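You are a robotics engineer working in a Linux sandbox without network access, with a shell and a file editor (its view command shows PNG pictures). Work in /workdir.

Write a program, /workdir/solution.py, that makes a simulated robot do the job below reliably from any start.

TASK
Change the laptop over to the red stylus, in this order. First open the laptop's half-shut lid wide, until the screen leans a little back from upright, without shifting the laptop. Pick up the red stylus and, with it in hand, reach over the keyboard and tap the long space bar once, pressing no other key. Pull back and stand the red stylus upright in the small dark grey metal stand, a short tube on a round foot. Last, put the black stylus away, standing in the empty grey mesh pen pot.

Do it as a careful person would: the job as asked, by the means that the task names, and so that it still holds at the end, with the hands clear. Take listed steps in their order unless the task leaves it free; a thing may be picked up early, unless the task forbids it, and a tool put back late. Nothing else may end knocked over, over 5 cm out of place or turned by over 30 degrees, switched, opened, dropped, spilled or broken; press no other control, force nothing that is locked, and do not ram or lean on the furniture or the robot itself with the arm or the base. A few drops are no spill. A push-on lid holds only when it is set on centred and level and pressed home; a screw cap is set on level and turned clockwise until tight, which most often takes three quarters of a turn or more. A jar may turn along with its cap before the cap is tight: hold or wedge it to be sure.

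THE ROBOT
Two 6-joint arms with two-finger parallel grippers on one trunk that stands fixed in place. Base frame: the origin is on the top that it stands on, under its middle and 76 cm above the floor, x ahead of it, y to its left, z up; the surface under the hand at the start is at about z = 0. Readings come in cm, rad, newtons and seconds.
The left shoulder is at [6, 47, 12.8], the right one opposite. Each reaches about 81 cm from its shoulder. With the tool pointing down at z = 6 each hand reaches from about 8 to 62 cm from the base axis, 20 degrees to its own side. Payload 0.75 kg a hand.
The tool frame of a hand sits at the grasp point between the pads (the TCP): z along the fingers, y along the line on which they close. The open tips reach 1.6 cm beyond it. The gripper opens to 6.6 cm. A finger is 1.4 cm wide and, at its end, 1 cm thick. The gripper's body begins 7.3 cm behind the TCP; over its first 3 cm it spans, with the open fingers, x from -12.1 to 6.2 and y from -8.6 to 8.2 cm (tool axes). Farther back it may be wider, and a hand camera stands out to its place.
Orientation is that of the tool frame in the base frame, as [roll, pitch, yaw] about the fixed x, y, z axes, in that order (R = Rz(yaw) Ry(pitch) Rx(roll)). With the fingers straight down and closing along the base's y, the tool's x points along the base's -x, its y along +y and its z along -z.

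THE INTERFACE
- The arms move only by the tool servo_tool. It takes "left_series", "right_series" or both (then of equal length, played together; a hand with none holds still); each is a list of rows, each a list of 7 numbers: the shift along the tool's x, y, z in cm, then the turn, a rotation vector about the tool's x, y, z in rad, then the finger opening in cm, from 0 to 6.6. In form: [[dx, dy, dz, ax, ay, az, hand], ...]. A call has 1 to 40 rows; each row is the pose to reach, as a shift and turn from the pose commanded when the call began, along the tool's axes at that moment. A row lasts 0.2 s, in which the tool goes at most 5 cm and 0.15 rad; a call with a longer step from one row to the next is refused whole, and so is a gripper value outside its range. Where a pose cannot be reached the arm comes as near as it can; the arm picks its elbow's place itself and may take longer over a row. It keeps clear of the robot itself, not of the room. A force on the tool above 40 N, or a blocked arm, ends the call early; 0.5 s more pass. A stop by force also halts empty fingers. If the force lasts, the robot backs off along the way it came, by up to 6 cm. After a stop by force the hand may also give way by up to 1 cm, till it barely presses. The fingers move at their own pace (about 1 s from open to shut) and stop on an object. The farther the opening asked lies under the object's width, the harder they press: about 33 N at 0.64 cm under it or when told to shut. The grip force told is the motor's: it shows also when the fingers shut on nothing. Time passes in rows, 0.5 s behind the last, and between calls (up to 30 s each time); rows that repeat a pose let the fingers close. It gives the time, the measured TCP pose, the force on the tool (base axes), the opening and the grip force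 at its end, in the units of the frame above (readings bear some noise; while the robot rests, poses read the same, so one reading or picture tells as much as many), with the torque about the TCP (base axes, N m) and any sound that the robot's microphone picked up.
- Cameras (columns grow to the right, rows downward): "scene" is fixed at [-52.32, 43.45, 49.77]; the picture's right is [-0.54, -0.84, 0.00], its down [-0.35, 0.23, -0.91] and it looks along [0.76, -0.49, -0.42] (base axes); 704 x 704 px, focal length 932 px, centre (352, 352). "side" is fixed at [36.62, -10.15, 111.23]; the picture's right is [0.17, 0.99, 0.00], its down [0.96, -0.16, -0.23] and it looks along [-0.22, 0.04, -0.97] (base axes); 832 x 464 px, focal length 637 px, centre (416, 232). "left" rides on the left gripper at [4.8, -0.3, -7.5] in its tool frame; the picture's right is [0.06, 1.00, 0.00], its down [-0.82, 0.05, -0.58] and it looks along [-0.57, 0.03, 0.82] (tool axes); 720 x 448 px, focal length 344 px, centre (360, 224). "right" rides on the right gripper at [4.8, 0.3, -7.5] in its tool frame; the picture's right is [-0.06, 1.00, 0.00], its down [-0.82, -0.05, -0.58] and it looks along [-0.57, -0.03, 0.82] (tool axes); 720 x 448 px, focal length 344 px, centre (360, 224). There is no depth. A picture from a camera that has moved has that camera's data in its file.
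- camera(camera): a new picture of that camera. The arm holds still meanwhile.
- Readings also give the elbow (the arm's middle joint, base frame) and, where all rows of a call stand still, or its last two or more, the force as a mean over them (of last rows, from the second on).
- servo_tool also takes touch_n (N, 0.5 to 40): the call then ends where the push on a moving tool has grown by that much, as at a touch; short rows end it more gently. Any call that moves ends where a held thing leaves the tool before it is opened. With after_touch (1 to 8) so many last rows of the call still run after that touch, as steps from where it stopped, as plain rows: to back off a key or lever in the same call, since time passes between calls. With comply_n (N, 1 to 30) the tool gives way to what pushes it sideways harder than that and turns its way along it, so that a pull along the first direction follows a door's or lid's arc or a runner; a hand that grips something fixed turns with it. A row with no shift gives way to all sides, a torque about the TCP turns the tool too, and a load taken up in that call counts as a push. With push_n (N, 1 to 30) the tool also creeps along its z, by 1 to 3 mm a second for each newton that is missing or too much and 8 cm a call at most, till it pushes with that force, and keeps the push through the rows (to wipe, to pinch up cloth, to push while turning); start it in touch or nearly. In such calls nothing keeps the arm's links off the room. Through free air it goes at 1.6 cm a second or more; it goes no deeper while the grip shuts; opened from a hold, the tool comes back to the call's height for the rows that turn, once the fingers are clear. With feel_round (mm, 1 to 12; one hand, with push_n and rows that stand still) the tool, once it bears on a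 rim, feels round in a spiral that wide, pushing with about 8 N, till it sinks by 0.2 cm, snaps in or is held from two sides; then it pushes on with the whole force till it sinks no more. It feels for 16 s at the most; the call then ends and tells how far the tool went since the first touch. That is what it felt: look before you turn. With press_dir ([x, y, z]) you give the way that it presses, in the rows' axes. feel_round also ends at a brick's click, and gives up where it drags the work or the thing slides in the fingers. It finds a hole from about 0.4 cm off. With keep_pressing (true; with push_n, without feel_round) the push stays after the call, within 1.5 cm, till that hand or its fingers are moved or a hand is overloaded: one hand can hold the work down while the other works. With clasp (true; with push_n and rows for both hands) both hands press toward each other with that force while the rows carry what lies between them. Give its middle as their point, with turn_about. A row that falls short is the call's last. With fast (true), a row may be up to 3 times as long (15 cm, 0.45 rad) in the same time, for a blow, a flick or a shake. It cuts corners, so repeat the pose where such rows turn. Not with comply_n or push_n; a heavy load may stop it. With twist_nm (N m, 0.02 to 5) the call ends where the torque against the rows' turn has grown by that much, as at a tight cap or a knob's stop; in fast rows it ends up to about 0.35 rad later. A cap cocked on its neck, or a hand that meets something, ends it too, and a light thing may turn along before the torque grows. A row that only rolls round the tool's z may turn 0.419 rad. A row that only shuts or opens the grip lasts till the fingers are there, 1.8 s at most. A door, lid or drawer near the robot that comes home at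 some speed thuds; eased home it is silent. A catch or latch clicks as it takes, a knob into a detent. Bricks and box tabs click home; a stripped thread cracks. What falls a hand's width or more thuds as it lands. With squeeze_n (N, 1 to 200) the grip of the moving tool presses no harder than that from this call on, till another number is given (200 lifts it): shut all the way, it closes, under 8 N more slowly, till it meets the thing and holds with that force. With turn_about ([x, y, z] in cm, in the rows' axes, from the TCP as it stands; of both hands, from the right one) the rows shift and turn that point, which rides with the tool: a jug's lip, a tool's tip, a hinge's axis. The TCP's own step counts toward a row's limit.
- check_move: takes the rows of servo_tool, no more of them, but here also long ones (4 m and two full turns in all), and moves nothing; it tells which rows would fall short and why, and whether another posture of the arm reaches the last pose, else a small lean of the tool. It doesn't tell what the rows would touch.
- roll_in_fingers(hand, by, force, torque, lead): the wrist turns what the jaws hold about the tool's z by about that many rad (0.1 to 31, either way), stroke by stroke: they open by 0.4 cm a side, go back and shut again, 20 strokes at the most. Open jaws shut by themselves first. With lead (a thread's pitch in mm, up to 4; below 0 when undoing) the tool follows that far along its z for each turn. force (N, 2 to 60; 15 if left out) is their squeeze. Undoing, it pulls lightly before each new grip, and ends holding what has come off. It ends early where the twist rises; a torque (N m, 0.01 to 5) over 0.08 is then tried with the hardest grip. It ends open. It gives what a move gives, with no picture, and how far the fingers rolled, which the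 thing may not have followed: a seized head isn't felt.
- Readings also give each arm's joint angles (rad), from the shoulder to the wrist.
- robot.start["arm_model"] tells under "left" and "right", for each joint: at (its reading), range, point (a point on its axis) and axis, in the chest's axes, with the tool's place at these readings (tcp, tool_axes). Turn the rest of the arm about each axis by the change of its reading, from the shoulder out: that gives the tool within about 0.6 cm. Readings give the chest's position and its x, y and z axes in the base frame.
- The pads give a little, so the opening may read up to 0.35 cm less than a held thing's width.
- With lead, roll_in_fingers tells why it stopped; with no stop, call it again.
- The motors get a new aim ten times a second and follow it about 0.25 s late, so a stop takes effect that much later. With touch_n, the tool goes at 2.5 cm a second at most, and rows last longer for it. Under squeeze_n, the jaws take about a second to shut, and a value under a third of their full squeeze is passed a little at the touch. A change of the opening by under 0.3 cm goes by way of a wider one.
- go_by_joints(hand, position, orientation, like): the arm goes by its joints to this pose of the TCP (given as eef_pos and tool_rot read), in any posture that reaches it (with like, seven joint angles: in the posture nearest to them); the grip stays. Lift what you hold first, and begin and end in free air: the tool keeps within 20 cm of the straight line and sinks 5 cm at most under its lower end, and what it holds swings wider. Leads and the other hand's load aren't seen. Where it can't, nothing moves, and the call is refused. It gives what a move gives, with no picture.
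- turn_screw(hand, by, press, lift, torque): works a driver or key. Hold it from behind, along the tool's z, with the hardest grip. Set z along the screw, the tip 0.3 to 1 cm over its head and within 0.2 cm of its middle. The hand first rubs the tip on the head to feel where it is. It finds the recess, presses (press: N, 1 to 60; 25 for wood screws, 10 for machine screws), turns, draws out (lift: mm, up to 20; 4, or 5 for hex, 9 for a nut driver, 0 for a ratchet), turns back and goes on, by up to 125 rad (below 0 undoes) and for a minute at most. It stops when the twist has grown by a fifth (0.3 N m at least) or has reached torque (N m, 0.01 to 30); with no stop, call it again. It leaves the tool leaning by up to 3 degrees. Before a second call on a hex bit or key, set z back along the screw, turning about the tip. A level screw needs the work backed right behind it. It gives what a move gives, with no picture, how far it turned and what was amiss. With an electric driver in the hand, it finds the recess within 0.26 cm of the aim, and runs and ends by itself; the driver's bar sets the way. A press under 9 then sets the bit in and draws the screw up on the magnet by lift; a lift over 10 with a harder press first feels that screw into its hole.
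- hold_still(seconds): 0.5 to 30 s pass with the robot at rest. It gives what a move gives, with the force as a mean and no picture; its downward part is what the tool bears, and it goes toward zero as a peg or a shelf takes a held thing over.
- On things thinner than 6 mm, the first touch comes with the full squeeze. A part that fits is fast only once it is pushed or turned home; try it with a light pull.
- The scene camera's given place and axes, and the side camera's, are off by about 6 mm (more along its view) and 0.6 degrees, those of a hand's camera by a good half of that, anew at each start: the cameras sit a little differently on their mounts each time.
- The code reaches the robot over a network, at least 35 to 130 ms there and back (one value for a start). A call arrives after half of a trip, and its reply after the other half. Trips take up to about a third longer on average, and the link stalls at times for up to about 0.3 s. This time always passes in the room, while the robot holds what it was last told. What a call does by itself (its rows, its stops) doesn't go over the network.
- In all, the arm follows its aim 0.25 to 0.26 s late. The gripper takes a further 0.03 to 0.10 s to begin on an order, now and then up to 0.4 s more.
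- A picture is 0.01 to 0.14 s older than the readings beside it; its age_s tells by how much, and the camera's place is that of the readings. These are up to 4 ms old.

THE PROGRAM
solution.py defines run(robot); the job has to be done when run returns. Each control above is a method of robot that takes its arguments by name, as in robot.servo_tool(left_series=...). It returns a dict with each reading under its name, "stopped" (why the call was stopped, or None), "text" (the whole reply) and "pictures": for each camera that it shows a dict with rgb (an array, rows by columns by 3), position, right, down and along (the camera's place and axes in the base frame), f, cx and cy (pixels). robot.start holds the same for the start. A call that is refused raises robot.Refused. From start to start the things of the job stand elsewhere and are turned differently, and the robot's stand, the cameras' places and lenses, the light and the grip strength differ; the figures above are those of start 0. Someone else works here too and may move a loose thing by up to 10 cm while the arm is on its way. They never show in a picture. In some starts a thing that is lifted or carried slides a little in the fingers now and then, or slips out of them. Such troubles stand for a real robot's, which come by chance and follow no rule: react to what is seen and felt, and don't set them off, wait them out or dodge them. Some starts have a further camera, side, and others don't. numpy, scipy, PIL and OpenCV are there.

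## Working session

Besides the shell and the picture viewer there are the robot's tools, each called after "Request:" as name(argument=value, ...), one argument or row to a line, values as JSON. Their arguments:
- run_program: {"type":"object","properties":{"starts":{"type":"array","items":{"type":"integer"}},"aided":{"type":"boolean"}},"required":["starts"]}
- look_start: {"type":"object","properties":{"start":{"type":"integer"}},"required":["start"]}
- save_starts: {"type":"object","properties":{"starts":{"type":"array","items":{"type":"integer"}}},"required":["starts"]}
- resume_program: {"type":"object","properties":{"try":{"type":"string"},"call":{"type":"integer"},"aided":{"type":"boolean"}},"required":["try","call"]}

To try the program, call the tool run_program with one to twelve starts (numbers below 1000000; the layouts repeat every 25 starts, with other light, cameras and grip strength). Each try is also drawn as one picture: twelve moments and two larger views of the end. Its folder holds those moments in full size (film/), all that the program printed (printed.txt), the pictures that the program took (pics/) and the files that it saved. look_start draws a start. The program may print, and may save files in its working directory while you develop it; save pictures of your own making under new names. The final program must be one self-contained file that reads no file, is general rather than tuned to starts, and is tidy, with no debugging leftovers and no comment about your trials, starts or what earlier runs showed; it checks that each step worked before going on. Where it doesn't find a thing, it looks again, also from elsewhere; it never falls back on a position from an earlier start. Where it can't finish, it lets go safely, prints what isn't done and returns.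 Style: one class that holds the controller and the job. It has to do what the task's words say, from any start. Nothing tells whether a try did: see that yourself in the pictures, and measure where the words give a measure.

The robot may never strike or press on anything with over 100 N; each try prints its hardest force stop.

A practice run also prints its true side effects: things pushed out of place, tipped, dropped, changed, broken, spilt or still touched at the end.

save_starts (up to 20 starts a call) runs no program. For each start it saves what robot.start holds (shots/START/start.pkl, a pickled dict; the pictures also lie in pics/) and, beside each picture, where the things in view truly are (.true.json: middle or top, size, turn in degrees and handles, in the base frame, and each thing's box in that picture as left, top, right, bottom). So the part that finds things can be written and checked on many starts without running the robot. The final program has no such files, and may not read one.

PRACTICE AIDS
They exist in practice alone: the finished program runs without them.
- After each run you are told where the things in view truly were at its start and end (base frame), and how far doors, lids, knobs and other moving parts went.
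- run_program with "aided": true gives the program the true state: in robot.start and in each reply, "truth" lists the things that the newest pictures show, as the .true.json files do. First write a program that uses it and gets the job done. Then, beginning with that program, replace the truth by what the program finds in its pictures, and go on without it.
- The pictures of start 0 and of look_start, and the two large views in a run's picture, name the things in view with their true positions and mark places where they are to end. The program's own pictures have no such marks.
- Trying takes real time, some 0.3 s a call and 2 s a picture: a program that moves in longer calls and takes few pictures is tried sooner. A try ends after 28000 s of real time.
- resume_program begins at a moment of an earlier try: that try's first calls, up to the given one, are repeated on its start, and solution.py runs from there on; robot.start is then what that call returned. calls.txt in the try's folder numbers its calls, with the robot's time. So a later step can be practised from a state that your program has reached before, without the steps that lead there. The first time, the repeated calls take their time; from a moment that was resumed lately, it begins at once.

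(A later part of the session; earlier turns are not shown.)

```bash
cd /workdir && cat src/30_things.py
```

```text
    # ------------------------------------------------------------------ finding things

    @staticmethod
    def barrel_outline(poses, start=CONE, stop=CLIP, ends=True):
        """The outline of a stretch of a stylus in the frames poses(places): points and outward normals."""
        def outline(places, camera):
            pose = poses(places)[:, None]
            tip, axis = pose[..., :3, 3], pose[..., :3, 0]
            side = unit(np.cross(axis, tip - camera))
            spine = tip - np.linspace(start + 0.2, stop - 0.2, 8)[:, None] * axis
            angles = np.linspace(-0.8, 0.8, 4)[:, None]
            arc = tip + BARREL * (np.cos(angles) * np.cross(axis, side) + np.sin(angles) * side)
            parts = [(spine + BARREL * side, side), (spine - BARREL * side, -side)]
            parts += [(arc - start * axis, axis), (arc - CAP * axis, -axis)] * ends
            return (np.concatenate([points for points, _ in parts], 1),
                    np.concatenate([normal + 0 * points for points, normal in parts], 1))
        return outline

    @staticmethod
    def can_outline(radius, foot, top):
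        """The outline of an upright can: its foot on the near side, its top on the far side."""
        def outline(places, camera):
            normals = turn(Z, np.linspace(0, 2 * np.pi, 32, endpoint=False)) @ X
            points = lying(places)[:, None, :3, 3] + radius * normals
            far = ((points - camera) * normals).sum(-1, keepdims=True) > 0
            return points + np.where(far, top, foot) * Z, np.broadcast_to(normals, points.shape)
        return outline

    @staticmethod
    def marked_outline(poses, parts):
        """The outline made of parts (points, their outward normal) in the frames poses(places)."""
        marks = np.vstack([points for points, _ in parts])
        normals = np.vstack([np.tile(normal, (len(points), 1)) for points, normal in parts])

        def outline(places, _):
            pose = poses(places)
            return carry(pose, marks), normals @ np.swapaxes(pose[:, :3, :3], 1, 2)
        return outline

    def edge_outline(self, poses, edges):
        """The same for straight edges (one end, other end, outward normal)."""
        return self.marked_outline(poses, [(np.linspace(a, b, 8), normal) for a, b, normal in edges])

    def shape(self, name):
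        """The outlines of a thing, each with the colour measure that is higher inside it."""
        if name == "laptop":
            (x, y, _), ((front, _), (back, wide)) = DECK, KEYBOARD
            deck = [edge for k in (1, -1) for edge in (((-x, 4 * k, 0.4), (-x, (y - 2) * k, 0.4), -X),
                                                       ((2 - x, y * k, 0.6), (1, y * k, 0.7), k * Y))]
            keys = [edge for k in (1, -1) for edge in (((front, k, 1.05), (front, (wide - 1) * k, 1.05), -X),
                                                       ((0, wide * k, 1.1), (back - 2, wide * k, 1.3), k * Y))]
            return [(self.edge_outline(lying, deck), "grey"), (self.edge_outline(lying, keys), "shade")]
        if name == "stand":
            foot, mouth = self.can_outline(STAND_FOOT, 0, 0.35), STAND_HEIGHT - 0.1
            return [(foot, "grey"), (foot, "dark"), (self.can_outline(STAND_HOLE, mouth, mouth), "shade")]
        if name == "pot":
            return [(self.can_outline(POT_RADIUS, 0, POT_HEIGHT), "neutral")]
        barrel = self.barrel_outline(lying_stylus)
        return [(barrel, "dark"), (barrel, COLOUR[name]), (self.barrel_outline(lying_stylus, ends=False), "grey")]

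    def contrast(self, views, shape, places, reach):
        """For each place, the steps of the colour measures across the outlines and the share in view, over all views.

        A measure between bars counts whichever way it steps.
        """
        total = count = np.zeros(len(places))
        for view, (outline, measure) in itertools.product(views, shape):
            camera = view["pose"][:3, 3]
            points, normals = outline(places, camera)
            distance = np.linalg.norm(points - camera, axis=-1)
            pixels = self.project(view, points)
            step = unit(self.project(view, points + 0.05 * normals) - pixels)
            step *= np.maximum(reach * view["lens"][0, 0] / distance, 1.3)[..., None]
            pixels = np.array([pixels - step, pixels + step])
            seen = (self.sample(view["free"], pixels) > 0.99).all(0) * np.minimum(25 / distance, 1) ** 2
            inside, outside = self.sample(view[measure.strip("|")], pixels)
            rise = inside - outside if measure in view else abs(inside - outside)
            total, count = total + (seen * rise).mean(-1), count + seen.mean(-1)
        return total / len(shape), count / len(shape)

    def climb(self, score, guess, spread, rounds=9):
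        """The parameters near a guess with the highest score; score is also told how fine the search has got."""
        guess, spread = np.array(guess, float), np.array(spread, float)
        for fine in np.linspace(0, 1, rounds):
            tries = guess + spread * self.random.normal(size=(120, len(guess)))
            tries[0] = guess
            best = tries[np.argsort(-score(tries, fine))[:12]]
            guess, spread = best.mean(0), 0.25 * spread + best.std(0)
        return guess

    def fit(self, views, shape, guess, spread, share=0.25):
        """Fits a shape to the views that show most of it; gives its place and its mean contrast, from 0 to 1.

        What the views leave open stays as guessed. The contrast counts for less if they don't show that share of it.
        """
        shown = [self.contrast([view], shape, np.array([guess]), 0.2)[1][0] for view in views]
        views = [views[i] for i in np.argsort(shown)[::-1][:7] if shown[i] > 0]

        def score(tries, fine):
            return self.contrast(views, shape, tries, 0.4 * 0.25 ** fine)[0] - 0.03 * ((tries - guess) ** 2).sum(1)

        place = self.climb(score, guess, spread)
        total, count = self.contrast(views, shape, place[None], 0.2)
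        return place, total[0] / max(count[0], share)

    def footprints(self, views, measure, cell, area=AREA, height=0.4):
        """Map of the table with the least value of a measure that any view shows; NaN where none shows it."""
        grid = self.table_grid(cell, height, area)
        least = np.full(grid.shape[:2], np.nan, np.float32)
        for view in views:
            pixels, camera = self.project(view, grid), view["pose"][:3, 3]
            seen = (self.sample(view["free"], pixels) > 0.99) & (np.linalg.norm(grid - camera, axis=-1) < 3 * camera[2])
            least = np.fmin(least, np.where(seen, self.sample(view[measure], pixels), np.nan))
        return grid, least

    def spots(self, views, measure, area, half, corner, band, headings):
        """Places whose footprint is most like a rounded rectangle with bare table around it, best first."""
        cell = band / 3
        grid, least = self.footprints(views, measure, cell, area)
        fixed = self.fixed_distance(grid)
        image = np.nan_to_num(least - 0.5) * (fixed > 0)
        span = int((np.hypot(*half) + band) / cell) + 2
        offsets = np.stack(np.mgrid[-span:span + 1, -span:span + 1], -1) * cell
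        scores = []
        for heading in headings:
            out = abs(offsets @ turn(Z, heading)[:2, :2]) - half + corner
            gap = np.linalg.norm(np.maximum(out, 0), axis=-1) + np.minimum(out.max(-1), 0) - corner
            inner, outer = (gap < 0) & (gap > -3 * band), (gap > cell / 2) & (gap < cell / 2 + band)
            pattern = inner / inner.sum() - outer / outer.sum()
            scores.append(cv2.filter2D(image, -1, pattern, borderType=cv2.BORDER_CONSTANT))
        best = np.max(scores, 0) * (fixed > min(half))
        peaks = np.argwhere((best == ndimage.maximum_filter(best, span)) & (best > 0.25))
        peaks = sorted(map(tuple, peaks), key=lambda peak: -best[peak])[:4]
        return [np.r_[grid[peak][:2], headings[np.argmax([s[peak] for s in scores])]] for peak in peaks]

    def value(self, views, measure, points):
        """The median of a measure that the views show at points; NaN if they don't show them."""
        seen = []
        for view in views:
            pixels = self.project(view, points)
            seen.extend(self.sample(view[measure], pixels)[self.sample(view["free"], pixels) > 0.99])
        return np.median(seen) if len(seen) > len(points) / 2 else np.nan

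    def stylus_spots(self, name, views, area):
        """Places of thin, long things with a dark barrel of the right colour, with the lighter end behind."""
        for spot in self.spots(views, "either", area, (STYLUS / 2, BARREL), 0, 0.6, np.radians(np.arange(0, 180, 4))):
            rear, middle, front = (carry(lying(spot, BARREL), np.outer(np.linspace(a, b, 7), X))
                                   for a, b in ((-4.2, -3.0), (-1.5, 1.5), (3.0, 4.2)))
            step = self.value(views, "shade", front) - self.value(views, "shade", rear)
            if (abs(step) > 0.1 and self.value(views, "dark", middle) > 0.6
                    and (self.value(views, "red", middle) > 0.5) == (name == "red")):
                yield spot + [0, 0, np.pi * (step < 0)]

    def cap_behind(self, views, place):
        """The place of a stylus, turned end for end about its barrel if the views show the cap at the other end."""
        places = np.array([place, place + (STYLUS - CONE - CAP) * lying(place)[:3, 0] + np.pi * Z])
        cap = self.barrel_outline(lying_stylus, STYLUS - 1.7, STYLUS, ends=False)
        total, count = self.contrast(views, [(cap, "grey")], places, 0.3)
        return places[np.argmax(total / np.maximum(count, 0.5) + [0.25, 0])]

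    def find(self, name, views, near=None):
        """Looks for a thing in the views, all over the table or near a place; tells whether it is found."""
        area = AREA if near is None else np.add.outer(near[:2], (-19, 19))
        if name == "laptop":
            spots = self.spots(views, "grey", area, DECK[:2], 1, 1.5, np.radians(np.arange(-45, 46, 3)))[:1]
        elif name in ("stand", "pot"):
            measure, radius = ("either", STAND_FOOT) if name == "stand" else ("neutral", POT_RADIUS)
            spots = [spot[:2] for spot in self.spots(views, measure, area, (radius, radius), radius, 0.9, [0.0])]
        else:
            spots = self.stylus_spots(name, views, area)
        shape, spread = self.shape(name), [0.3, 0.3, 0.03][:2 if name in ("stand", "pot") else 3]
        found = [self.fit(views, shape, spot, spread) for spot in spots]
        if near is not None:
            found = [(place, quality - 0.01 * np.linalg.norm((place - near)[:2])) for place, quality in found]
            found.append(self.fit(views, shape, near, spread, share=0.1))
        place, quality = max(found, key=lambda pair: pair[1], default=(None, 0))
        if quality > CLEAR_ENOUGH[name]:
            self.place[name] = self.cap_behind(views, place) if name in HOLDER else place
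        return quality > CLEAR_ENOUGH[name]

    def measure_lid(self, views, measure):
        """Takes the lid's angle from the edges that the views show; tells whether they are clear enough."""
        top, side = LID - 0.1, DECK[1] - 0.1
        edges = [((6, side * k, 0), (top - 1.5, side * k, 0), k * Y) for k in (1, -1)]
        edges.append(((top, 2 - side, 0), (top, side - 2, 0), X))
        shape = [(self.edge_outline(lambda angles: lid_pose(self.place["laptop"], angles[:, 0]), edges), measure)]
        angles = np.radians(np.arange(10, 140, 0.5))[:, None]
        total, count = self.contrast(views, shape, angles, 0.3)
        angle, quality = self.fit(views, shape, angles[np.argmax(total / (count + 0.25))], [0.01])
        if quality > CLEAR_ENOUGH["lid"]:
            self.lid = angle[0]
        return quality > CLEAR_ENOUGH["lid"]

    def measure_held(self, view):
        """Takes how the stylus lies between the fingers from its barrel's ends and width; tells if that is clear."""
        if view["held"][0, 0] > 0:
            return False
        pivot = carry(np.linalg.inv(view["held"]), PAD[None])[0, 0] * X

        def slid(changes):
            along, _, _, pitch, yaw = changes.T
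            rot = turn(Y, pitch) @ turn(Z, yaw)
            tip = pivot + changes[:, :3] * [0, 1, 1] + (along - pivot[0])[:, None] * rot[..., 0]
            return view["held"] @ frame(rot, tip)

        arc = BARREL * turn(X, np.linspace(-0.9, 0.9, 8)) @ Z
        ends = [(arc - CONE * X, X), (arc - CAP * X, -X)]
        sides = [(np.linspace(-a * X, -b * X, 4) + k * BARREL * Y, k * Y)
                 for a, b in ((CONE + 0.2, CONE + 1.5), (CAP - 0.9, CAP - 0.1)) for k in (1, -1)]
        outline = partial(self.marked_outline, lambda changes: view["tool"] @ slid(changes))
        shape = [(outline(parts), measure) for parts in (ends, sides) for measure in ("dark", COLOUR[self.carried])]
        whole = [dict(view, free=np.full_like(view["free"], 255))]

        def cap_ends_there(changes):
            return self.contrast(whole, [(outline([(-STYLUS * X[None], -X)]), "grey")], changes, 0.7)[0] > 0.4

        # A cap that still ends where it did speaks against any change that would take its end elsewhere.
        trust = 0.1 * cap_ends_there(np.zeros((1, 5)))

        def score(changes, fine, shape=shape):
            strain = ((changes / [4, 0.3, 0.5, 0.8, 0.1]) ** 2).sum(1)
            sharpness = self.contrast(whole, shape, changes, 0.15 * 0.4 ** fine)[0]
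            return sharpness + trust * cap_ends_there(changes) - 0.05 * strain

        grid = choices(np.arange(-3, 3, 0.1), [0], [0], np.arange(-0.6, 0.6, 0.025), [0]).T
        guesses = [np.zeros(5)] + [grid[np.argmax(score(grid, 0, part))] for part in (shape[:2], shape)]
        changes = np.array([self.climb(score, guess, [0.08, 0.04, 0.08, 0.02, 0.01], rounds=12) for guess in guesses])
        change = changes[[np.argmax(score(changes, 1))]]
        quality = self.contrast(whole, shape, change, 0.1)[0][0]
        if quality > CLEAR_ENOUGH["held"]:
            view["held"] = self.held[view["hand"]] = slid(change)[0]
            self.prepare(view)
        return quality > CLEAR_ENOUGH["held"]

    def stands_in(self, name, views):
        """Tells whether the views show a stylus standing in its holder; it then counts as stowed."""
        holder = HOLDER[name]
        if holder == "stand":
            floor, start, offsets, dips = STAND_FLOOR, STAND_HEIGHT - STAND_FLOOR + 0.3, [-0.2, 0.2], [83, 86, 89]
        else:
            floor, start, offsets, dips = POT_FLOOR, CONE, np.arange(-3, 3.1), np.arange(52, 89, 3)

        def poses(places):
            return stylus_pose(np.c_[self.place[holder] + places[:, :2], np.full(len(places), floor)], *places.T[2:])

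        places = choices(offsets, offsets, HEADINGS, np.radians(dips)).T
        spines = carry(poses(places), np.outer([0, -9], X))
        places = places[(can_distance(spines, self.place[holder], POT_RADIUS, STYLUS) < 0).all(1)]
        shape = [(self.barrel_outline(poses, start), COLOUR[name])]
        total, count = self.contrast(views, shape, places, 0.25)
        guess = places[np.argmax(total / np.maximum(count, 0.5))]
        if self.fit(views, shape, guess, [0.2, 0.2, 0.05, 0.02], share=0.5)[1] > CLEAR_ENOUGH["stowed"]:
            self.stowed.add(name)
        return name in self.stowed

    def fixed_distance(self, points):
        """Distance from the robot's own fixed parts."""
        gaps = [rod_distance(points, a, b) - radius for a, b, radius in POLE]
        gaps += [can_distance(points, self.shoulder[hand], *size) for hand in HANDS for size in ARM_FOOT]
        return np.min(gaps, 0)

    def map_clutter(self, views):
        """Distances to all else that stands on the table: the space over its footprints through which no wood shows."""
        grid, least = self.footprints(views, "grey", 0.5)
        self.clutter = None
        known = np.min([self.fixed_distance(grid), *self.thing_distances(grid).values()], 0) < 1.2
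        known |= can_distance(grid, self.place["pot"], POT_RADIUS, 1) < 0
        covered = ndimage.binary_opening((np.nan_to_num(least, nan=1) > 0.6) & ~known, np.ones((3, 3)))
        cells = covered[::2, ::2] | covered[1::2, 1::2]
        columns = grid[::2, ::2][cells][:, None] * [1, 1, 0] + 0.25 + np.outer(np.arange(CLUTTER_HEIGHT), Z)
        # What stands freely is not much taller than it is wide.
        width = 2 * ndimage.maximum_filter(ndimage.distance_transform_edt(cells), 9)[cells]
        solid = np.arange(CLUTTER_HEIGHT) < 1.2 * width[:, None]
        for view in views:
            pixels = self.project(view, columns)
            bare = cv2.erode((view["either"] < 75) * view["free"], np.ones((3, 3)))
            solid &= self.sample(bare, pixels) < 0.99
        space = np.zeros(cells.shape + (CLUTTER_HEIGHT + 12,), bool)
        space[cells, :CLUTTER_HEIGHT] = np.cumprod(solid, 1)
        self.clutter = ndimage.distance_transform_edt(~space) - 0.7

    def thing_distances(self, points):
        """Distances of points from each thing whose place is known."""
        if self.lid is None:
            return {"unknown": points[..., 2] - np.where(points[..., 0] > 22, 15, 10)}
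        gaps = {}
        for name, place in self.place.items():
            if name == "laptop":
                gaps[name] = box_distance(points, lying(place), -DECK, DECK + [0, 0.8, 0.2])
                gaps["lid"] = box_distance(points, lid_pose(place, self.lid), [0, -DECK[1], 0], [LID, DECK[1], 0.6])
            elif name == "stand":
                gaps[name] = np.minimum(can_distance(points, place, STAND_FOOT, 1.0),
                                        can_distance(points, place, STAND_TUBE, STAND_HEIGHT))
            elif name == "pot":
                wall = abs(np.linalg.norm(points[..., :2] - place, axis=-1) - POT_RADIUS + 0.1)
                gaps[name] = np.hypot(wall, np.maximum(points[..., 2] - POT_HEIGHT, 0)) - 0.15
            else:
                gaps[name] = rod_distance(points, *carry(lying_stylus(place), np.outer([0, -STYLUS], X))) - BARREL
        if self.missing:
            gaps["missing"] = can_distance(points, self.place[self.missing], 14, STYLUS + 1)
        for name in self.stowed:
            gaps[name] = can_distance(points, self.place[HOLDER[name]], 1.3 if name == "red" else 5.0, STYLUS + 1)
        if self.clutter is not None:
            cells = np.moveaxis(points - np.r_[AREA[:, 0], 0] - 0.25, -1, 0)
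            gaps["clutter"] = ndimage.map_coordinates(self.clutter, cells, order=1, mode="nearest")
        return gaps

    def look_at(self, target, distance, liking, hands=HANDS):
        """A list with a view of a point from that far, if one can be had; liking rates directions of sight."""
        plans = []
        for hand in hands:
            loaded = self.held[hand] is not None
            sight = unit(SIGHT * [1, loaded, 1])
            tools = tool_pose(np.zeros(3), *choices(HEADINGS[::2], np.radians([-60, -40, -20, 0, 20])))
            tools = shifted(tools, target - carry(tools, (CAMERA + distance * sight)[None])[:, 0])
            rating = self.rate(hand, np.stack([tools, tools], 1), WIDE, self.held[hand], margin=2.5)
            effort = np.nan_to_num(abs(self.solve_arm(hand, tools) - self.joints[hand]).max(-1)) + 2 * loaded
            worth = liking(tools[:, :3, :3] @ sight) + 0.3 * rating - 0.1 * effort
            plans += zip(worth, itertools.repeat(hand), tools[:, None])
        plan = self.approach(plans)
        if plan is None:
            return []
        if self.held[plan[1]] is None:
            self.grip(plan[1], WIDE)
        return [self.look(plan[1])]

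    def look_anew(self, target, distance, views):
        """Like look_at, from well above and from a side that the views haven't seen."""
        def liking(sights):
            alike = [sights @ unit(target - view["pose"][:3, 3]) for view in views]
            return -2 * sights[:, 2] - 3 * np.max(alike or [0], 0)
        return self.look_at(target, distance, liking)

    def search(self, name):
        """Finds a thing that isn't where it was: from several sides of that place, then all over the table.

        A stylus may also turn up in its holder.
        """
        near, views, self.missing = self.place[name], [], name
        for distance in (32, 36, 42):
            views += self.look_anew(np.r_[near[:2], 0], distance + 8 * (name == "laptop"), views)
            if len(views) > 1 and ((name in HOLDER and self.stands_in(name, views)) or self.find(name, views, near)):
                break
        else:
            views += self.sweep("left") + self.sweep("right")
            if not self.find(name, views):
                raise RuntimeError(f"the {WORDS[name]} can't be found")
        self.missing = None
        self.map_clutter(self.views + views)
```

```bash
cd /workdir && cat src/40_job.py
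```

```text
    # ------------------------------------------------------------------ ways to do each step

    def lid_paths(self, first, last, heading, pitch, side):
        """Shut fingers go under the lid's top edge, push it along its arc from one angle to another and draw back."""
        laptop = self.place["laptop"]
        rot = tool_pose(np.zeros(3), laptop[2] + heading, np.pi / 2 - pitch)[..., :3, :3]
        poses = []
        for angle in np.r_[first - 0.09, np.linspace(first - 0.03, last, 13)]:
            lid = lid_pose(laptop, angle)
            lead = (FINGER_END @ np.swapaxes(rot, -1, -2) @ lid[:3, 2]).max(-1) - rot @ FINGER_END.mean(0) @ lid[:3, 2]
            spot = carry(lid, (LID - 2.2) * X + np.outer(side, Y) + np.outer(LID_FACE - lead, Z))
            poses.append(frame(rot, spot - rot @ FINGER_END.mean(0)))
        back = -rot[..., 2]
        return np.stack([shifted(poses[0], 6 * back)] + poses + [shifted(poses[-1], 6 * back)], 1)

    @staticmethod
    def table_paths(places, held):
        """From where the hand's camera shows a place, down to where the held stylus lies there, and up again."""
        tool = lying_stylus(places) @ np.linalg.inv(held)
        tool = shifted(tool, np.maximum(-carry(tool, FINGER_END)[..., 2].min(-1), 0)[..., None] * Z)
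        eye = shifted(tool, 8 * Z - 13.5 * tool[..., :3, 2] * [1, 1, 0])
        return np.stack([eye, shifted(tool, 3 * Z), tool, shifted(tool, 7 * Z)], -3)

    @staticmethod
    def upright_paths(tip, over, heading, dip, side, held):
        """From where the hand's camera shows the goal beside the stylus, to a height over it, down and back out."""
        tool = stylus_pose(tip, heading, dip) @ np.linalg.inv(held)
        above = shifted(tool, (over - tip[..., 2:]) * Z)
        sight = np.einsum("nij,nj->ni", tool[:, :3, :3], SIGHT * (1 + np.outer(side - 1, Y)))
        to_goal = tip * [1, 1, 0] + over / 2 * Z - carry(above, CAMERA[None])[:, 0] - 3 * Z
        eye = shifted(above, 3 * Z + to_goal - sight * to_goal[:, 2:] / np.minimum(sight[:, 2:], -0.3))
        return np.stack([eye, shifted(above, 2 * Z), above, tool, shifted(tool, -7 * tool[..., :3, 2])], -3)

    def tap_ways(self, held):
        """Paths to the space bar for a held stylus, how each is liked, and what stylus and fingers may touch."""
        heading, dip = choices(HEADINGS, np.radians([90, 80, 70]))
        bar = carry(lying(self.place["laptop"]), SPACE_BAR[None])
        paths = self.upright_paths(bar, bar[0, 2] + 1.5, heading, dip, 0 * dip, held)
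        return paths, -0.8 * abs(dip - np.radians(80)), ("laptop", "table")

    def stand_ways(self, held):
        """The same for going into the stand."""
        heading, side, depth = choices(HEADINGS, [-1, 1], [1.2, 1.7, 2.2])
        tip = np.r_[self.place["stand"], 0] + np.outer(depth, Z)
        paths = self.upright_paths(tip, STAND_HEIGHT + 1, heading, np.full_like(depth, np.pi / 2), side, held)
        return paths, -0.15 * depth, ("stand", "table")

    def pot_ways(self, held):
        """The same for going into the pen pot."""
        heading, dip, ahead, depth = choices(HEADINGS[::2], np.radians([80, 70, 60]), [-1, 0, 1], [0.9, 1.7, 2.6, 3.6])
        tip = np.r_[self.place["pot"], 0] + (turn(Z, heading) @ X) * ahead[:, None] + np.outer(depth, Z)
        return self.upright_paths(tip, POT_HEIGHT + 1.5, heading, dip, 1 + 0 * dip, held), -0.3 * depth, ("table",)

    def way_worth(self, hand, ways, held, margin=0.4):
        """The worth of each of the ways to use a held stylus; none serves if it was taken backward."""
        paths, liking, touching = ways(held)
        return liking + (self.rate(hand, paths, LOOSE, held, touching, margin) if held[0, 0] < 0 else -np.inf)

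    def grasp_worth(self, name, places, uses):
        """For each hand and grasp: its worth at each place of a stylus, higher for each use that it serves in turn."""
        for hand, (tilt, behind, backward) in itertools.product(HANDS, GRASPS):
            held = grasp(tilt, behind, backward)
            worth = self.rate(hand, self.table_paths(places, held), AJAR, None, ("table", name))
            worth -= 0.01 * abs(tilt - 30) + 0.2 * backward + 8 * (behind > CLIP)
            for ways in uses if np.isfinite(worth).any() else ():
                best = self.way_worth(hand, ways, held, margin=0.6).max()
                if best == -np.inf:
                    break
                worth += 3 + best
            yield worth, hand, held

    # ------------------------------------------------------------------ handling a stylus

    def withdraw(self):
        """Takes the hand back out of where it was working."""
        if self.way_out:
            (hand, pose), self.way_out = self.way_out, None
            self.glide(hand, pose)

    def still_there(self, name, views):
        """Finds a thing anew in fresh views and tells whether it is in its place; if not, draws back and searches."""
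        before = self.place[name]
        found = self.find(name, views, before)
        change = (lying(self.place[name]) - lying(before))[:3]
        if found and np.linalg.norm(change[:, 3]) < 2 and abs(change[:, :3]).max() < 0.2:
            return True
        self.withdraw()
        self.search(name)
        return False

    def pick(self, name, uses):
        """Takes up a stylus, unless it has been moved meanwhile."""
        place = self.place[name]
        plan = self.approach([(worth[0], hand, self.table_paths(place, held), held)
                              for worth, hand, held in self.grasp_worth(name, place[None], uses)])
        if plan is None:
            self.missing = name
            raise RuntimeError(f"no hand can take the {WORDS[name]}")
        _, hand, _, held = plan
        self.grip(hand, WIDE)
        if not self.still_there(name, [self.look(hand)]):
            return
        _, above, _, up = self.table_paths(self.place[name], held)
        self.way_out, self.opening[hand] = (hand, up), AJAR
        self.glide(hand, above)
        if not self.still_there(name, [self.look(hand)]):
            return
        if not self.settle(hand, self.table_paths(self.place[name], held)[2], PAD, (0.3, 0.3, 0.15), free=False):
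            raise RuntimeError(f"the fingers didn't get down to the {WORDS[name]}")
        self.grip(hand, 0)
        if not 0.5 < self.width[hand] < 1.6:
            self.grip(hand, AJAR)
            self.missing = name
            raise RuntimeError(f"the fingers missed the {WORDS[name]}")
        self.held[hand], self.carried = held, name
        del self.place[name]
        self.withdraw()
        self.measure_held(self.look(hand))

    def lay(self, hand, uses):
        """Lays the held stylus on a clear part of the table from which it can be taken for its uses."""
        self.withdraw()
        name, held = self.carried, self.held[hand]
        places = choices(np.arange(10, 35, 4), np.arange(-32, 33, 4), HEADINGS[::3]).T
        spine = carry(lying(places, BARREL), np.outer(np.linspace(-0.5, 0.5, 5), STYLUS * X))
        room = np.min([self.fixed_distance(spine), *self.thing_distances(spine).values()], (0, 2))
        places, room = places[room > 2.5], room[room > 2.5]
        worth = self.rate(hand, self.table_paths(places, held), AJAR, held, ("table",)) + 0.1 * np.minimum(room, 7)
        places, worth = places[worth > worth.max() - 0.6], worth[worth > worth.max() - 0.6]
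        if len(places):
            worth += np.max([onward for onward, _, _ in self.grasp_worth(name, places, uses)], 0)
        plan = self.approach(list(zip(worth, itertools.repeat(hand), self.table_paths(places, held), places)))
        if plan is None:
            raise RuntimeError(f"there is no place to lay the {WORDS[name]}")
        self.measure_held(self.look(hand))
        _, above, down, up = self.table_paths(plan[3], self.held[hand])
        self.way_out = hand, up
        self.glide(hand, above)
        if not self.settle(hand, down, PAD, (1, 1, 0.3), free=False):
            raise RuntimeError(f"the {WORDS[name]} didn't get down to the table")
        self.grip(hand, AJAR)
        self.unload(hand)
        self.withdraw()

    def take(self, name, uses):
        """Gets a stylus into a hand that can do the first of the uses, by way of the table if need be."""
        for _ in range(10):
            hand = next((hand for hand in HANDS if self.held[hand] is not None), None)
            if hand is None:
                self.pick(name, uses)
            elif self.carried == name and self.way_worth(hand, uses[0], self.held[hand]).max() > -np.inf:
                return hand
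            else:
                self.lay(hand, uses if self.carried == name else ())
        raise RuntimeError(f"the {WORDS[name]} can't be held in a way that serves")

    def line_up(self, hand, goal, ways, *later):
        """Brings the held stylus over its goal, looking at both on the way; gives the last three poses of its path.

        Gives None if that must be begun anew; a stylus that is badly held is laid down first.
        """
        held = self.held[hand]
        worth = self.way_worth(hand, ways, held)
        plan = self.approach([(worth[index], hand, path, index) for index, path in enumerate(ways(held)[0])])
        for within in (0.4, 0.4 if goal == "pot" else 0.12):
            if plan is None or not self.measure_held(view := self.look(hand)):
                self.lay(hand, (ways, *later))
                return None
            if not self.still_there(goal, [view]):
                return None
            paths, _, touching = ways(self.held[hand])
            path = paths[plan[3]]
            if self.rate(hand, path[None, 1:], LOOSE, self.held[hand], touching, margin=0.1)[0] < 0:
                return None
            if not self.way_out:
                self.glide(hand, path[1])
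            self.way_out = hand, path[1]
            if not self.settle(hand, path[2], self.held[hand][:3, 3], (within, within, 0.3)):
                return None
        return path[2:]

    def bring(self, name, goal, *uses):
        """Takes a stylus and lines it up over its goal. Gives the hand and its poses: over the goal, at it, and out."""
        for _ in range(5):
            hand = self.take(name, uses)
            poses = self.line_up(hand, goal, *uses)
            if poses is not None:
                return hand, poses
            self.withdraw()
        raise RuntimeError(f"the {WORDS[name]} can't be brought to the {WORDS[goal]}")

    def lower(self, hand, down, tries):
        """Lowers the held stylus in short steps and tells whether it got down.

        Where it catches on a rim, it is eased off and tried again a little to one side after another.
        """
        tip, goal = self.held[hand][:3, 3], down
        for count in range(tries):
            height = -self.miss(hand, down, tip)[2]
            if count:
                height, goal = height + 0.7, shifted(down, (0.2 + 0.02 * count) * turn(Z, 2.4 * count) @ X)
                self.glide(hand, shifted(self.tool(hand), 0.7 * Z), shifted(goal, height * Z), step=0.4, free=False)
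            steps = shifted(goal, np.outer(np.linspace(height, 0, int(height / 0.6) + 2)[1:], Z))
            if all(self.glide(hand, pose, step=0.4, free=False) and self.miss(hand, pose, tip)[2] > -0.55
                   for pose in steps):
                return True
        return False

    def stow(self, name, ways):
        """Lowers a stylus into its holder, unless it is in there, lets go of it and sees that it stands."""
        if name in self.stowed:
            return
        holder = HOLDER[name]
        hand, (_, down, out) = self.bring(name, holder, ways)
        if not self.lower(hand, down, 6 if holder == "stand" else 1):
            raise RuntimeError(f"the {WORDS[name]} didn't go into the {WORDS[holder]}")
        self.grip(hand, LOOSE if holder == "pot" else AJAR)
        self.unload(hand)
        self.way_out = hand, out
        self.withdraw()
        self.grip(hand, WIDE)
        if not self.stands_in(name, [self.look(hand)]):
            self.search(name)
        if name not in self.stowed:
            raise RuntimeError(f"the {WORDS[name]} fell beside the {WORDS[holder]}")

    # ------------------------------------------------------------------ the steps

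    def find_things(self):
        """Calibrates the arms and finds the things of the job, the lid's angle and what else is in the way."""
        views = self.survey()
        lacking = [WORDS[name] for name in WORDS if not self.find(name, views) and name not in self.place]
        if lacking or not self.measure_lid(views, "|shade|"):
            raise RuntimeError("the pictures don't show the " + " and the ".join(lacking or ["lid"]))
        self.map_clutter(views)

    def push_lid(self):
        """Pushes the lid up along its arc with shut fingers."""
        first, options = self.lid, choices(np.radians([0, -15, 15, -30, 30]), np.radians([8, 2]), [0, -4, 4])
        paths, liking = self.lid_paths(first, OPEN, *options), -0.1 * abs(options[0]) - 0.005 * abs(options[2])
        self.lid = OPEN
        plans = [plan for hand in HANDS
                 for plan in zip(self.rate(hand, paths, 0, None, ("lid",)) + liking, itertools.repeat(hand), paths)]
        self.lid = first
        plan = self.approach(plans)
        if plan is None:
            raise RuntimeError("no hand can reach the lid")
        _, hand, path = plan
        self.grip(hand, 0)
        self.settle(hand, path[0], PAD, (0.3, 0.3, 0.3))
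        if not self.measure_lid([self.look(hand)], "shade") or abs(self.lid - first) > 0.04:
            self.missing = "laptop"
            raise RuntimeError("the lid isn't where it was")
        for part, angle in zip(np.array_split(path[1:-1], 4), np.linspace(first, OPEN, 5)[1:]):
            self.way_out = hand, shifted(part[-1], -6 * part[-1, :3, 2])
            if not self.glide(hand, *part, step=1.0, free=False):
                self.way_out = hand, shifted(self.tool(hand), -6 * part[-1, :3, 2])
                break
            self.lid = angle
        self.withdraw()

    def open_lid(self):
        """Opens the lid, then measures its angle from the side."""
        if self.lid < OPEN_ENOUGH:
            self.push_lid()
        hand = max(HANDS, key=lambda hand: abs(self.joints[hand] - PARKED).max())
        mirror, views = np.sign(self.shoulder[hand][1]), []
        side = lying(self.place["laptop"]) @ frame(pos=(HINGE[0] + 1, 12 * mirror, 8))
        for swing in (0.3, 0.7):
            wanted = side[:3, :3] @ unit(np.array([swing, -mirror, -0.9]))
            views += self.look_at(side[:3, 3], 30, lambda sights: 5 * sights @ wanted, [hand])
        if not self.measure_lid(views, "shade") or self.lid < OPEN_ENOUGH:
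            raise RuntimeError("the lid isn't seen to be wide open")

    def tap_space_bar(self):
        """One short stroke down and up; a deeper one follows only if the key wasn't heard."""
        for depth in (0.75, 1.05, 1.35):
            if self.tapped:
                break
            hand, (above, down, _) = self.bring("red", "laptop", self.tap_ways, self.stand_ways)
            try:
                self.heard = ""
                self.glide(hand, shifted(down, -depth * Z), above, step=(0.45, 2.5), free=False)
            finally:
                self.tapped = "click" in self.heard
            self.withdraw()
        if not self.tapped:
            raise RuntimeError("the space bar wasn't heard")

    def recover(self):
        """Gets clear after a mishap and finds again what has gone astray."""
        self.withdraw()
        if self.missing:
            self.search(self.missing)

    def attempt(self, words, *actions):
        """Does actions in turn and tells whether they worked; if not, prints why."""
        try:
            for action in actions:
                action()
        except (RuntimeError, ValueError, self.robot.Refused) as trouble:
            print(f"Trying to {words}: {trouble}.")
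            return False
        return True

    def let_go(self):
        """Lays down what is still held and takes both hands out of the way."""
        self.missing = None
        self.attempt("draw back", self.withdraw)
        for hand in HANDS:
            if self.held[hand] is not None:
                self.attempt("lay the stylus down", partial(self.lay, hand, ()))
        for hand in HANDS:
            self.attempt(f"park the {hand} arm", self.withdraw, partial(self.park, hand))

    def run(self):
        """Does the steps in their order, each as often as it takes, and prints what is left undone."""
        steps = {"find the things": self.find_things,
                 "open the lid": self.open_lid,
                 "tap the space bar": self.tap_space_bar,
                 "stand the red stylus in the stand": partial(self.stow, "red", self.stand_ways),
                 "put the black stylus in the pen pot": partial(self.stow, "black", self.pot_ways)}
        while steps and self.mishaps < MOST_MISHAPS:
            words, step = next(iter(steps.items()))
            if self.attempt(words, self.recover, step):
                del steps[words]
                self.mishaps = 0
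            else:
                self.mishaps += 1
        self.let_go()
        print("Not done: " + "; ".join(steps) + "." if steps else "All steps are done.")


def run(robot):
    StylusJob(robot).run()
```

```bash
cd /workdir && cat dev/t_log.py dev/common.py dev/fake.py dev/s5.py; ls runs/031_start306; cat runs/031_start306/log.txt | head -150
```

```text
def run(robot):
    import sys,traceback
    job=StylusJob(robot);job.state=dict(robot.start);V=[];f=open('log.txt','w');depth=[0];t0=time.time()
    def L(*a): print('%4.0f'%job.state.get('clock',0),' '*depth[0],*a,file=f,flush=True)
    def short(a):
        if isinstance(a,str): return a
        if isinstance(a,(bool,np.bool_)) or a is None: return str(a)
        if callable(a): return getattr(a,'__name__','f')
        if isinstance(a,(float,np.floating)): return '%.2f'%a
        if isinstance(a,np.ndarray) and a.size<=6: return str(a)
        if isinstance(a,list) and a and isinstance(a[0],dict): return 'v'+','.join(str(x.get('n','')) for x in a[:4])
        if isinstance(a,dict): return 'v%s'%a.get('n','')
        return '.'
    def wrap(name,post=None,pre=True,obj=job):
        fn=getattr(obj,name)
        def w(*a,**k):
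            if pre: L(name,*map(short,a))
            depth[0]+=1
            try: r=fn(*a,**k)
            except Exception as e:
                depth[0]-=1
                if not getattr(e,'seen',0): e.seen=1;L('!!',name,repr(e)[:300])
                raise
            depth[0]-=1
            if post:
                m=post(r,*a,**k)
                if m is not None: L(m) if m[0]=='#' else L(name,*map(short,a),'->',m)
            return r
        setattr(obj,name,w)
    def looked(v,h):
        v['n']=len(V);v['tag']='%d %s'%(len(V),sys._getframe(2).f_code.co_name);v['place']=dict(job.place);v['lid']=job.lid;V.append(v)
    wrap('look',looked,False)
    for n in('survey','open_lid','push_lid','pick','lay','bring','stow','search','let_go','tap_space_bar'): wrap(n)
    fits=[];fit=job.fit
    def fit2(*a,**k):
        r=fit(*a,**k);fits.append(r);return r
    job.fit=fit2
    def q():
        r=[round(float(x[1]),2) for x in sorted(fits,key=lambda x:-x[1])[:2]];fits.clear();return r
    def pl(n):
        p=job.place.get(n)
        return None if p is None else p*[1,1,57.3][:len(p)]
    wrap('find',lambda r,n,*a:f'{r} {pl(n)} {q()}',False)
    wrap('measure_lid',lambda r,*a:f'{r} {np.degrees(job.lid or 0):.1f} {q()}',False)
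    def heldtxt(H):
        return 'tip %s dir %s'%(H[:3,3],H[:3,0])
    last=[None];con=job.contrast
    def con2(*a):
        r=con(*a);last[0]=(a[2][0],r[0][0]);return r
    job.contrast=con2
    wrap('measure_held',lambda r,v:f'{r} '+(f'{last[0][0]*[1,1,1,57,57]} q{last[0][1]:.2f}' if v['held'][0,0]<0 else heldtxt(v['held'])),False)
    wrap('stands_in',lambda r,*a:f'{r} {q()[0]:.2f}',False)
    wrap('settle',lambda r,h,p,pt,w,**k:None if r else f'FAILED {job.miss(h,p,pt)}',False)
    def glided(r,h,*poses,**k):
        who=[sys._getframe(i).f_code.co_name for i in range(2,5)]
        if who[0] in('stow','tap_space_bar') or who[0]=='settle':
            pt=PAD if job.held[h] is None else job.held[h][:3,3]
            return f"#{who[0]} {who[2] if who[0]=='settle' else ''} miss {job.miss(h,poses[-1],pt)} F {np.round(job.state[h+'_ft_force'])} lag {np.round(1000*(job.joints[h]-job.aim[h]))}"
    wrap('glide',glided,False)
    wrap('travel',lambda r,*a:None if r else 'NO WAY',False)
    wrap('calibrate',lambda r:'%.4f'%r,False)
    wrap('grip',lambda r,h,o:'w %.2f'%job.state[h+'_width'] if o==0 else None,False)
    def planned(r,plans):
        who=sys._getframe(2).f_code.co_name
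        if who=='look_at' and r is not None: return None
        if r is None: return who+' NONE of %d'%sum(np.isfinite(p[0]) for p in plans)
        s='%s %.2f/%.2f %s'%(who,r[0],max(p[0] for p in plans),r[1])
        if who=='pick': s+=' '+heldtxt(r[3])
        elif len(r)>3: s+=' '+str(r[3])
        return s
    wrap('approach',planned,False)
    def noted(_,r):
        job.state.update(r)
        if 'out of reach' in r['text']: return 'SHORT '+[l for l in r['text'].split('\n') if 'out of reach' in l][0][:160]
        if r.get('stopped') or r.get('heard'): return f"stopped {r.get('stopped')} heard {r.get('heard')} by {[sys._getframe(k).f_code.co_name for k in range(3,9)]}"
    wrap('note',noted,False)
    class R:
        def __getattr__(s,n):
            a=getattr(robot,n)
            if n not in('go_by_joints','servo_tool','check_move'): return a
            def c(**k):
                try: r=a(**k)
                except robot.Refused as e: L('REFUSED',n,str(e)[:200]);raise
                if n=='check_move' and ('no clear posture' in r['text'] or len(list(k.values())[0])>1 and 'fall short' in r['text']): L('check',len(list(k.values())[0]),r['text'][:120])
                return r
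            return c
    job.robot=R()
    if 'faults' in globals(): faults(job,robot,L)
    try: job.run()
    except Exception: L(traceback.format_exc());raise
    finally:
        L('real %.0f'%(time.time()-t0));dump(job,'steps.pkl',V)


import pickle,time
np.set_printoptions(precision=2,suppress=True,linewidth=170)
def dump(job, name='views.pkl', views=None):
    pickle.dump(dict(start={k:v for k,v in job.robot.start.items() if k!='pictures'},errors=job.errors,mount=job.mount,
        place=job.place,clutter=job.clutter,slack=job.more_slack,aim=job.aim,lid=job.lid,
        views=[{k:v[k] for k in ('hand','q','width','held','rgb','lens','read','tag','truth','place','lid') if k in v} for v in (job.views if views is None else views)]),open(name,'wb'))
import sys;sys.path.insert(0,'/workdir/dev')
from main import *
import pickle,time
np.set_printoptions(precision=2,suppress=True,linewidth=170)
class Fake:
    class Refused(Exception): pass
    def __init__(s,start): s.start=start;s.st=dict(start,stopped=None,text="");s.n=0;s.T={h:frame(Rotation.from_euler('xyz',start[h+'_tool_rot']).as_matrix(),start[h+'_eef_pos']) for h in HANDS}
    def set(s,h,T):
        s.T[h]=T;q=s.job.solve_arm(h,T,np.zeros(17));s.n+=1
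        k=s.job.slack(h,q);q=np.clip(s.job.joints[h],q+k[0],q+k[1]);T=s.job.read_pose(h,q)
        s.st.update({h+'_joint angles':np.insert(q,2,0),h+'_eef_pos':T[:3,3],h+'_tool_rot':Rotation.from_matrix(T[:3,:3]).as_euler('xyz')})
        return dict(s.st)
    def go_by_joints(s,hand,position,orientation,like): return s.set(hand,frame(Rotation.from_euler('xyz',orientation).as_matrix(),position))
    def servo_tool(s,**k):
        (n,rows),=k.items();h=n[:-7];r=rows[-1];s.st[h+'_width']=r[6] or .82
        return dict(s.set(h,s.T[h]@frame(Rotation.from_rotvec(r[3:6]).as_matrix(),r[:3])),heard='click')
    def hold_still(s,seconds): return dict(s.st)
    def check_move(s,**k): return {'text':''}
def new(start):
    job=StylusJob(Fake(start));job.robot.job=job;return job
def load(path):
    d=pickle.load(open(path,'rb'));job=new(d['start']);job.errors=d['errors'];job.mount=d['mount']
    for v in d['views']:
        v['rgb']=v.get('rgb',v.get('sharp'));v.update(job.measures(v['rgb']));job.prepare(v)
    job.views=d['views'];job.extra=d
    return job
from fake import *
job=load('../runs/%s/steps.pkl'%sys.argv[1]);job.lid=1.8;V=job.views
p0=V[19]['place']['pot']
for i,v in enumerate(V):
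    sh=job.shape('pot');c=job.contrast([v],sh,p0[None],.2)[1][0]
    if c>.08:
        p,q=job.fit([v],sh,p0,[.3,.3],share=.05)
        if q>.5: print(v['tag'],v['hand'],p,'%.2f %.2f'%(q,c))
calls.txt
film
film.png
log.txt
pics
printed.txt
solution.py
steps.pkl
   0  survey
  81   calibrate -> 0.0008
  81  find laptop v0,1,2,3 -> True [40.16  9.81  4.95] [0.24]
  81  find red v0,1,2,3 -> True [23.93  2.22 81.37] [0.54]
  81  find black v0,1,2,3 -> True [  7.69  18.34 196.61] [0.49]
  81  find stand v0,1,2,3 -> True [16.33 -2.03] [0.44, 0.16]
  81  find pot v0,1,2,3 -> True [ 26.3  -28.06] [0.79, 0.16]
  81  measure_lid v0,1,2,3 |shade| -> True 34.9 [0.15]
  81  open_lid
  81   push_lid
 119    approach . -> push_lid 1.00/1.00 left
 121    grip left . -> w 0.00
 121     #settle push_lid miss [0.08 0.06 0.09] F [-0. -1. -4.] lag [  2.  22.   6.   7. -11.  -4.]
 122    measure_lid v18 shade -> True 35.0 [0.42]
 148   measure_lid v19,20 shade -> True 105.0 [0.25]
 148  tap_space_bar
 148   bring red laptop tap_ways stand_ways
 148    pick red .
 156     approach . -> pick 8.73/8.73 right tip [-5.3  0.   4.6] dir [-0.87  0.    0.5 ]
 157     find red v21 [23.93  2.22  1.42] -> True [23.92  2.3  81.38] [0.77, 0.77]
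 161     find red v22 [23.92  2.3   1.42] -> True [23.93  2.24 81.53] [0.75, 0.69]
 163      #settle pick miss [0.   0.03 0.07] F [1. 2. 6.] lag [  1.   4.  -1.   3.   5. -12.]
 164     grip right . -> w 0.82
 167     measure_held v23 -> True [ 0.17  0.01 -0.04 -0.49 -0.09] q0.53
 172    approach . -> line_up 1.00/1.00 right 82
 173    measure_held v24 -> True [ 0.04  0.01 -0.1  -0.09  0.35] q0.34
 173    find laptop v24 [40.16  9.81  0.09] -> True [40.02 10.    5.37] [0.78]
 177     #settle line_up miss [ 0.03 -0.08 -0.02] F [2. 4. 5.] lag [ 5.  6.  4. -5. -3.  3.]
 178    measure_held v25 -> True [-0.03 -0.03  0.03  0.06  0.06] q0.29
 178    find laptop v25 [40.02 10.    0.09] -> True [40.   10.42  5.26] [0.67]
 180     #settle line_up miss [0.04 0.09 0.  ] F [-15. -19.   0.] lag [-1.  7. 14. -9. -2.  6.]
 182    note v -> stopped None heard click by ['<genexpr>', 'play', 'glide', 'w', 'tap_space_bar', 'w']
 182   #tap_space_bar  miss [-0.05  0.14  0.44] F [-0.  1. -8.] lag [ -0.  53.  20.  10.  -5. -11.]
 183  stow red stand_ways
 183   bring red stand stand_ways
 186    approach . -> line_up 0.82/0.82 right 174
 187    measure_held v26 -> True [ 0.28  0.02 -0.04 -0.52 -0.09] q0.50
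 187    find stand v26 [16.33 -2.03] -> True [16.18 -1.89] [0.63, 0.63]
 192     #settle line_up miss [-0.07  0.   -0.05] F [3. 0. 5.] lag [-2. -2.  1. -8. -1.  4.]
 194    measure_held v27 -> True [ 0.02  0.   -0.01  0.03  0.04] q0.48
 194    find stand v27 [16.18 -1.89] -> True [16.33 -2.04] [0.37, 0.37]
 196     #settle line_up miss [0.06 0.29 0.31] F [-5. -4.  2.] lag [  2.  -1.   4. -13.  -4.   8.]
 196     #settle line_up miss [0.05 0.13 0.18] F [-3. -4.  3.] lag [-1.  2.  6. -9. -1. 11.]
 197     #settle line_up miss [-0.05  0.05  0.13] F [ 3.  6. -5.] lag [-5. 33.  7. -7.  5.  1.]
 211   stands_in red v28 -> True 0.70
 211  stow black pot_ways
 211   bring black pot pot_ways
 211    pick black .
 219     approach . -> pick 1.00/1.00 left tip [-5.3  0.   4.6] dir [-0.87  0.    0.5 ]
 220     find black v29 [ 7.69 18.34  3.43] -> True [  7.72  18.28 196.8 ] [0.59, 0.59]
 224     find black v30 [ 7.72 18.28  3.43] -> True [  7.62  18.23 196.67] [0.48, 0.48]
 226      #settle pick miss [ 0.08  0.07 -0.01] F [ 4. -2.  6.] lag [-0. -0. -6. -8.  6. 10.]
 227     grip left . -> w 0.82
 230     measure_held v31 -> True [-0.01  0.04 -0.   -0.23  0.19] q0.58
 230    lay left .
 243     approach . -> lay 5.44/5.44 left [14.   20.    1.05]
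 244     measure_held v32 -> True [ 0.03 -0.   -0.03 -0.04 -0.07] q0.53
 248      #settle lay miss [-0.08 -0.03 -0.06] F [-0. -4. 11.] lag [ 1. -2. -5.  1.  7. -4.]
 251    pick black .
 261     approach . -> pick 3.74/3.74 right tip [-4.68  0.    5.62] dir [-0.77  0.    0.64]
 262     find black v33 [14.07 19.97  1.05] -> True [14.29 20.07 60.06] [0.73, 0.73]
 266     find black v34 [14.29 20.07  1.05] -> True [14.28 20.08 60.  ] [0.74, 0.74]
 268      #settle pick miss [-0.17  0.   -0.02] F [-0.  4.  5.] lag [ -2.   7.  -1.  20.   3. -19.]
 269     grip right . -> w 0.79
 272     measure_held v35 -> True [-0.19 -0.    0.04 -0.29  0.29] q0.45
 276    approach . -> line_up -0.17/-0.17 right 22
 278    measure_held v36 -> True [-0.01  0.02  0.02 -0.07  0.03] q0.48
 278    find pot v36 [ 26.3  -28.06] -> True [ 26.45 -28.63] [0.68, 0.67]
 282     #settle line_up miss [-0.12  0.   -0.04] F [1. 1. 5.] lag [-1. -3.  1.  1. -1. -2.]
 283    measure_held v37 -> True [-0.03 -0.01  0.01  0.02  0.06] q0.34
 283    find pot v37 [ 26.45 -28.63] -> True [ 26.46 -28.56] [0.89, 0.48]
 285     #settle line_up miss [-0.01  0.    0.01] F [-10.  -6.  -4.] lag [-3.  4. 10. -3. -1. -7.]
 305   stands_in black v38 -> True 0.45
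 305  let_go
 307  real 631
```

```bash
cd /workdir && head -40 runs/031_start306/calls.txt; wc -l runs/031_start306/calls.txt; ls runs/031_start306/film
```

```text
1 2.0 s go_by_joints
2 3.4 s go_by_joints
3 4.5 s hold_still
4 4.6 s camera
5 6.0 s go_by_joints
6 7.1 s hold_still
7 7.2 s camera
8 8.6 s go_by_joints
9 9.8 s go_by_joints
10 10.9 s hold_still
11 11.0 s camera
12 12.4 s go_by_joints
13 13.5 s hold_still
14 13.6 s camera
15 15.0 s go_by_joints
16 16.1 s hold_still
17 16.1 s camera
18 17.4 s go_by_joints
19 18.6 s go_by_joints
20 19.9 s hold_still
21 20.1 s camera
22 21.4 s go_by_joints
23 22.5 s hold_still
24 22.6 s camera
25 24.3 s go_by_joints
26 25.4 s hold_still
27 25.5 s camera
28 27.4 s go_by_joints
29 29.1 s go_by_joints
30 30.9 s go_by_joints
31 32.1 s go_by_joints
32 33.2 s hold_still
33 33.3 s camera
34 48.3 s go_by_joints
35 49.9 s go_by_joints
36 51.6 s go_by_joints
37 52.6 s hold_still
38 52.7 s camera
39 54.2 s go_by_joints
40 55.3 s hold_still
258 runs/031_start306/calls.txt
00_0s.png
01_19s.png
02_31s.png
03_61s.png
04_79s.png
05_127s.png
06_144s.png
07_170s.png
08_202s.png
09_236s.png
10_265s.png
11_307s.png
```

```bash
cd /workdir && python3 -c "
from PIL import Image
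import glob
fs=sorted(glob.glob('runs/031_start306/film/*.png'))
print([Image.open(f).size for f in fs])
"; ls runs/031_start306/pics | head; ls runs/031_start306/pics | wc -l
```

```text
[(640, 400), (640, 400), (640, 400), (640, 400), (640, 400), (640, 400), (640, 400), (640, 400), (640, 400), (640, 400), (640, 400), (640, 400)]
000_left.json
000_left.png
000_right.json
000_right.png
000_scene.json
000_scene.png
000_side.json
000_side.png
004_left.json
004_left.png
86
```

View /workdir/runs/031_start306/film/07_170s.png

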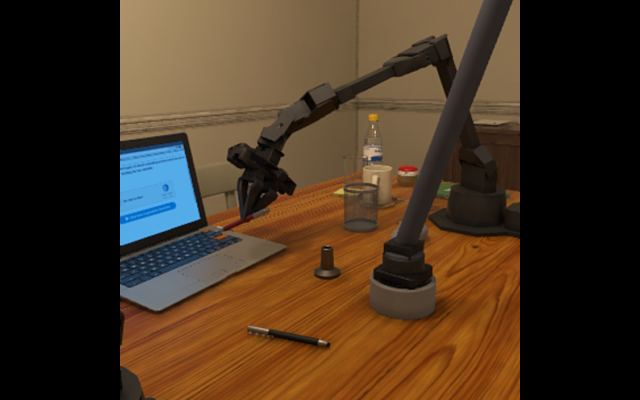

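```bash
cd /workdir && python3 -c "
from PIL import Image
import glob,numpy as np,cv2
fs=sorted(glob.glob('runs/031_start306/film/*.png'))
ims=[np.array(Image.open(f).convert('RGB')) for f in fs]
t=ims[0][205:235,340:382].astype(np.float32)
out=[]
for f,im in zip(fs,ims):
    c=im[170:245,325:400]
    out.append(cv2.resize(c,None,fx=4,fy=4,interpolation=cv2.INTER_CUBIC))
    print(f[-12:],np.abs(im[205:235,340:382].astype(np.float32)-t).mean().round(1))
Image.fromarray(np.vstack([np.hstack(out[i:i+4]) for i in (0,4,8)])).save('/tmp/a.png')
"; cd dev; python3 s5.py 031_start306
```

```text
lm/00_0s.png 0.0
m/01_19s.png 8.8
m/02_31s.png 8.7
m/03_61s.png 4.2
m/04_79s.png 4.4
/05_127s.png 8.8
/06_144s.png 9.0
/07_170s.png 4.0
/08_202s.png 15.6
/09_236s.png 9.9
/10_265s.png 9.7
/11_307s.png 7.8
3 sweep left [ 26.24 -28.19] 0.67 0.25
8 sweep left [ 26.29 -28.09] 0.90 0.15
9 sweep right [ 26.32 -27.99] 0.76 0.60
10 sweep right [ 26.29 -28.07] 0.93 0.59
13 sweep right [ 26.23 -28.03] 0.75 0.59
14 sweep right [ 26.33 -28.05] 0.81 0.25
15 sweep right [ 26.26 -28.02] 0.74 0.54
16 sweep right [ 26.36 -28.03] 0.97 0.43
36 line_up right [ 26.45 -28.63] 0.68 0.87
37 line_up right [ 26.45 -28.55] 0.85 0.31
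38 stow right [ 26.47 -28.67] 0.86 1.00
```

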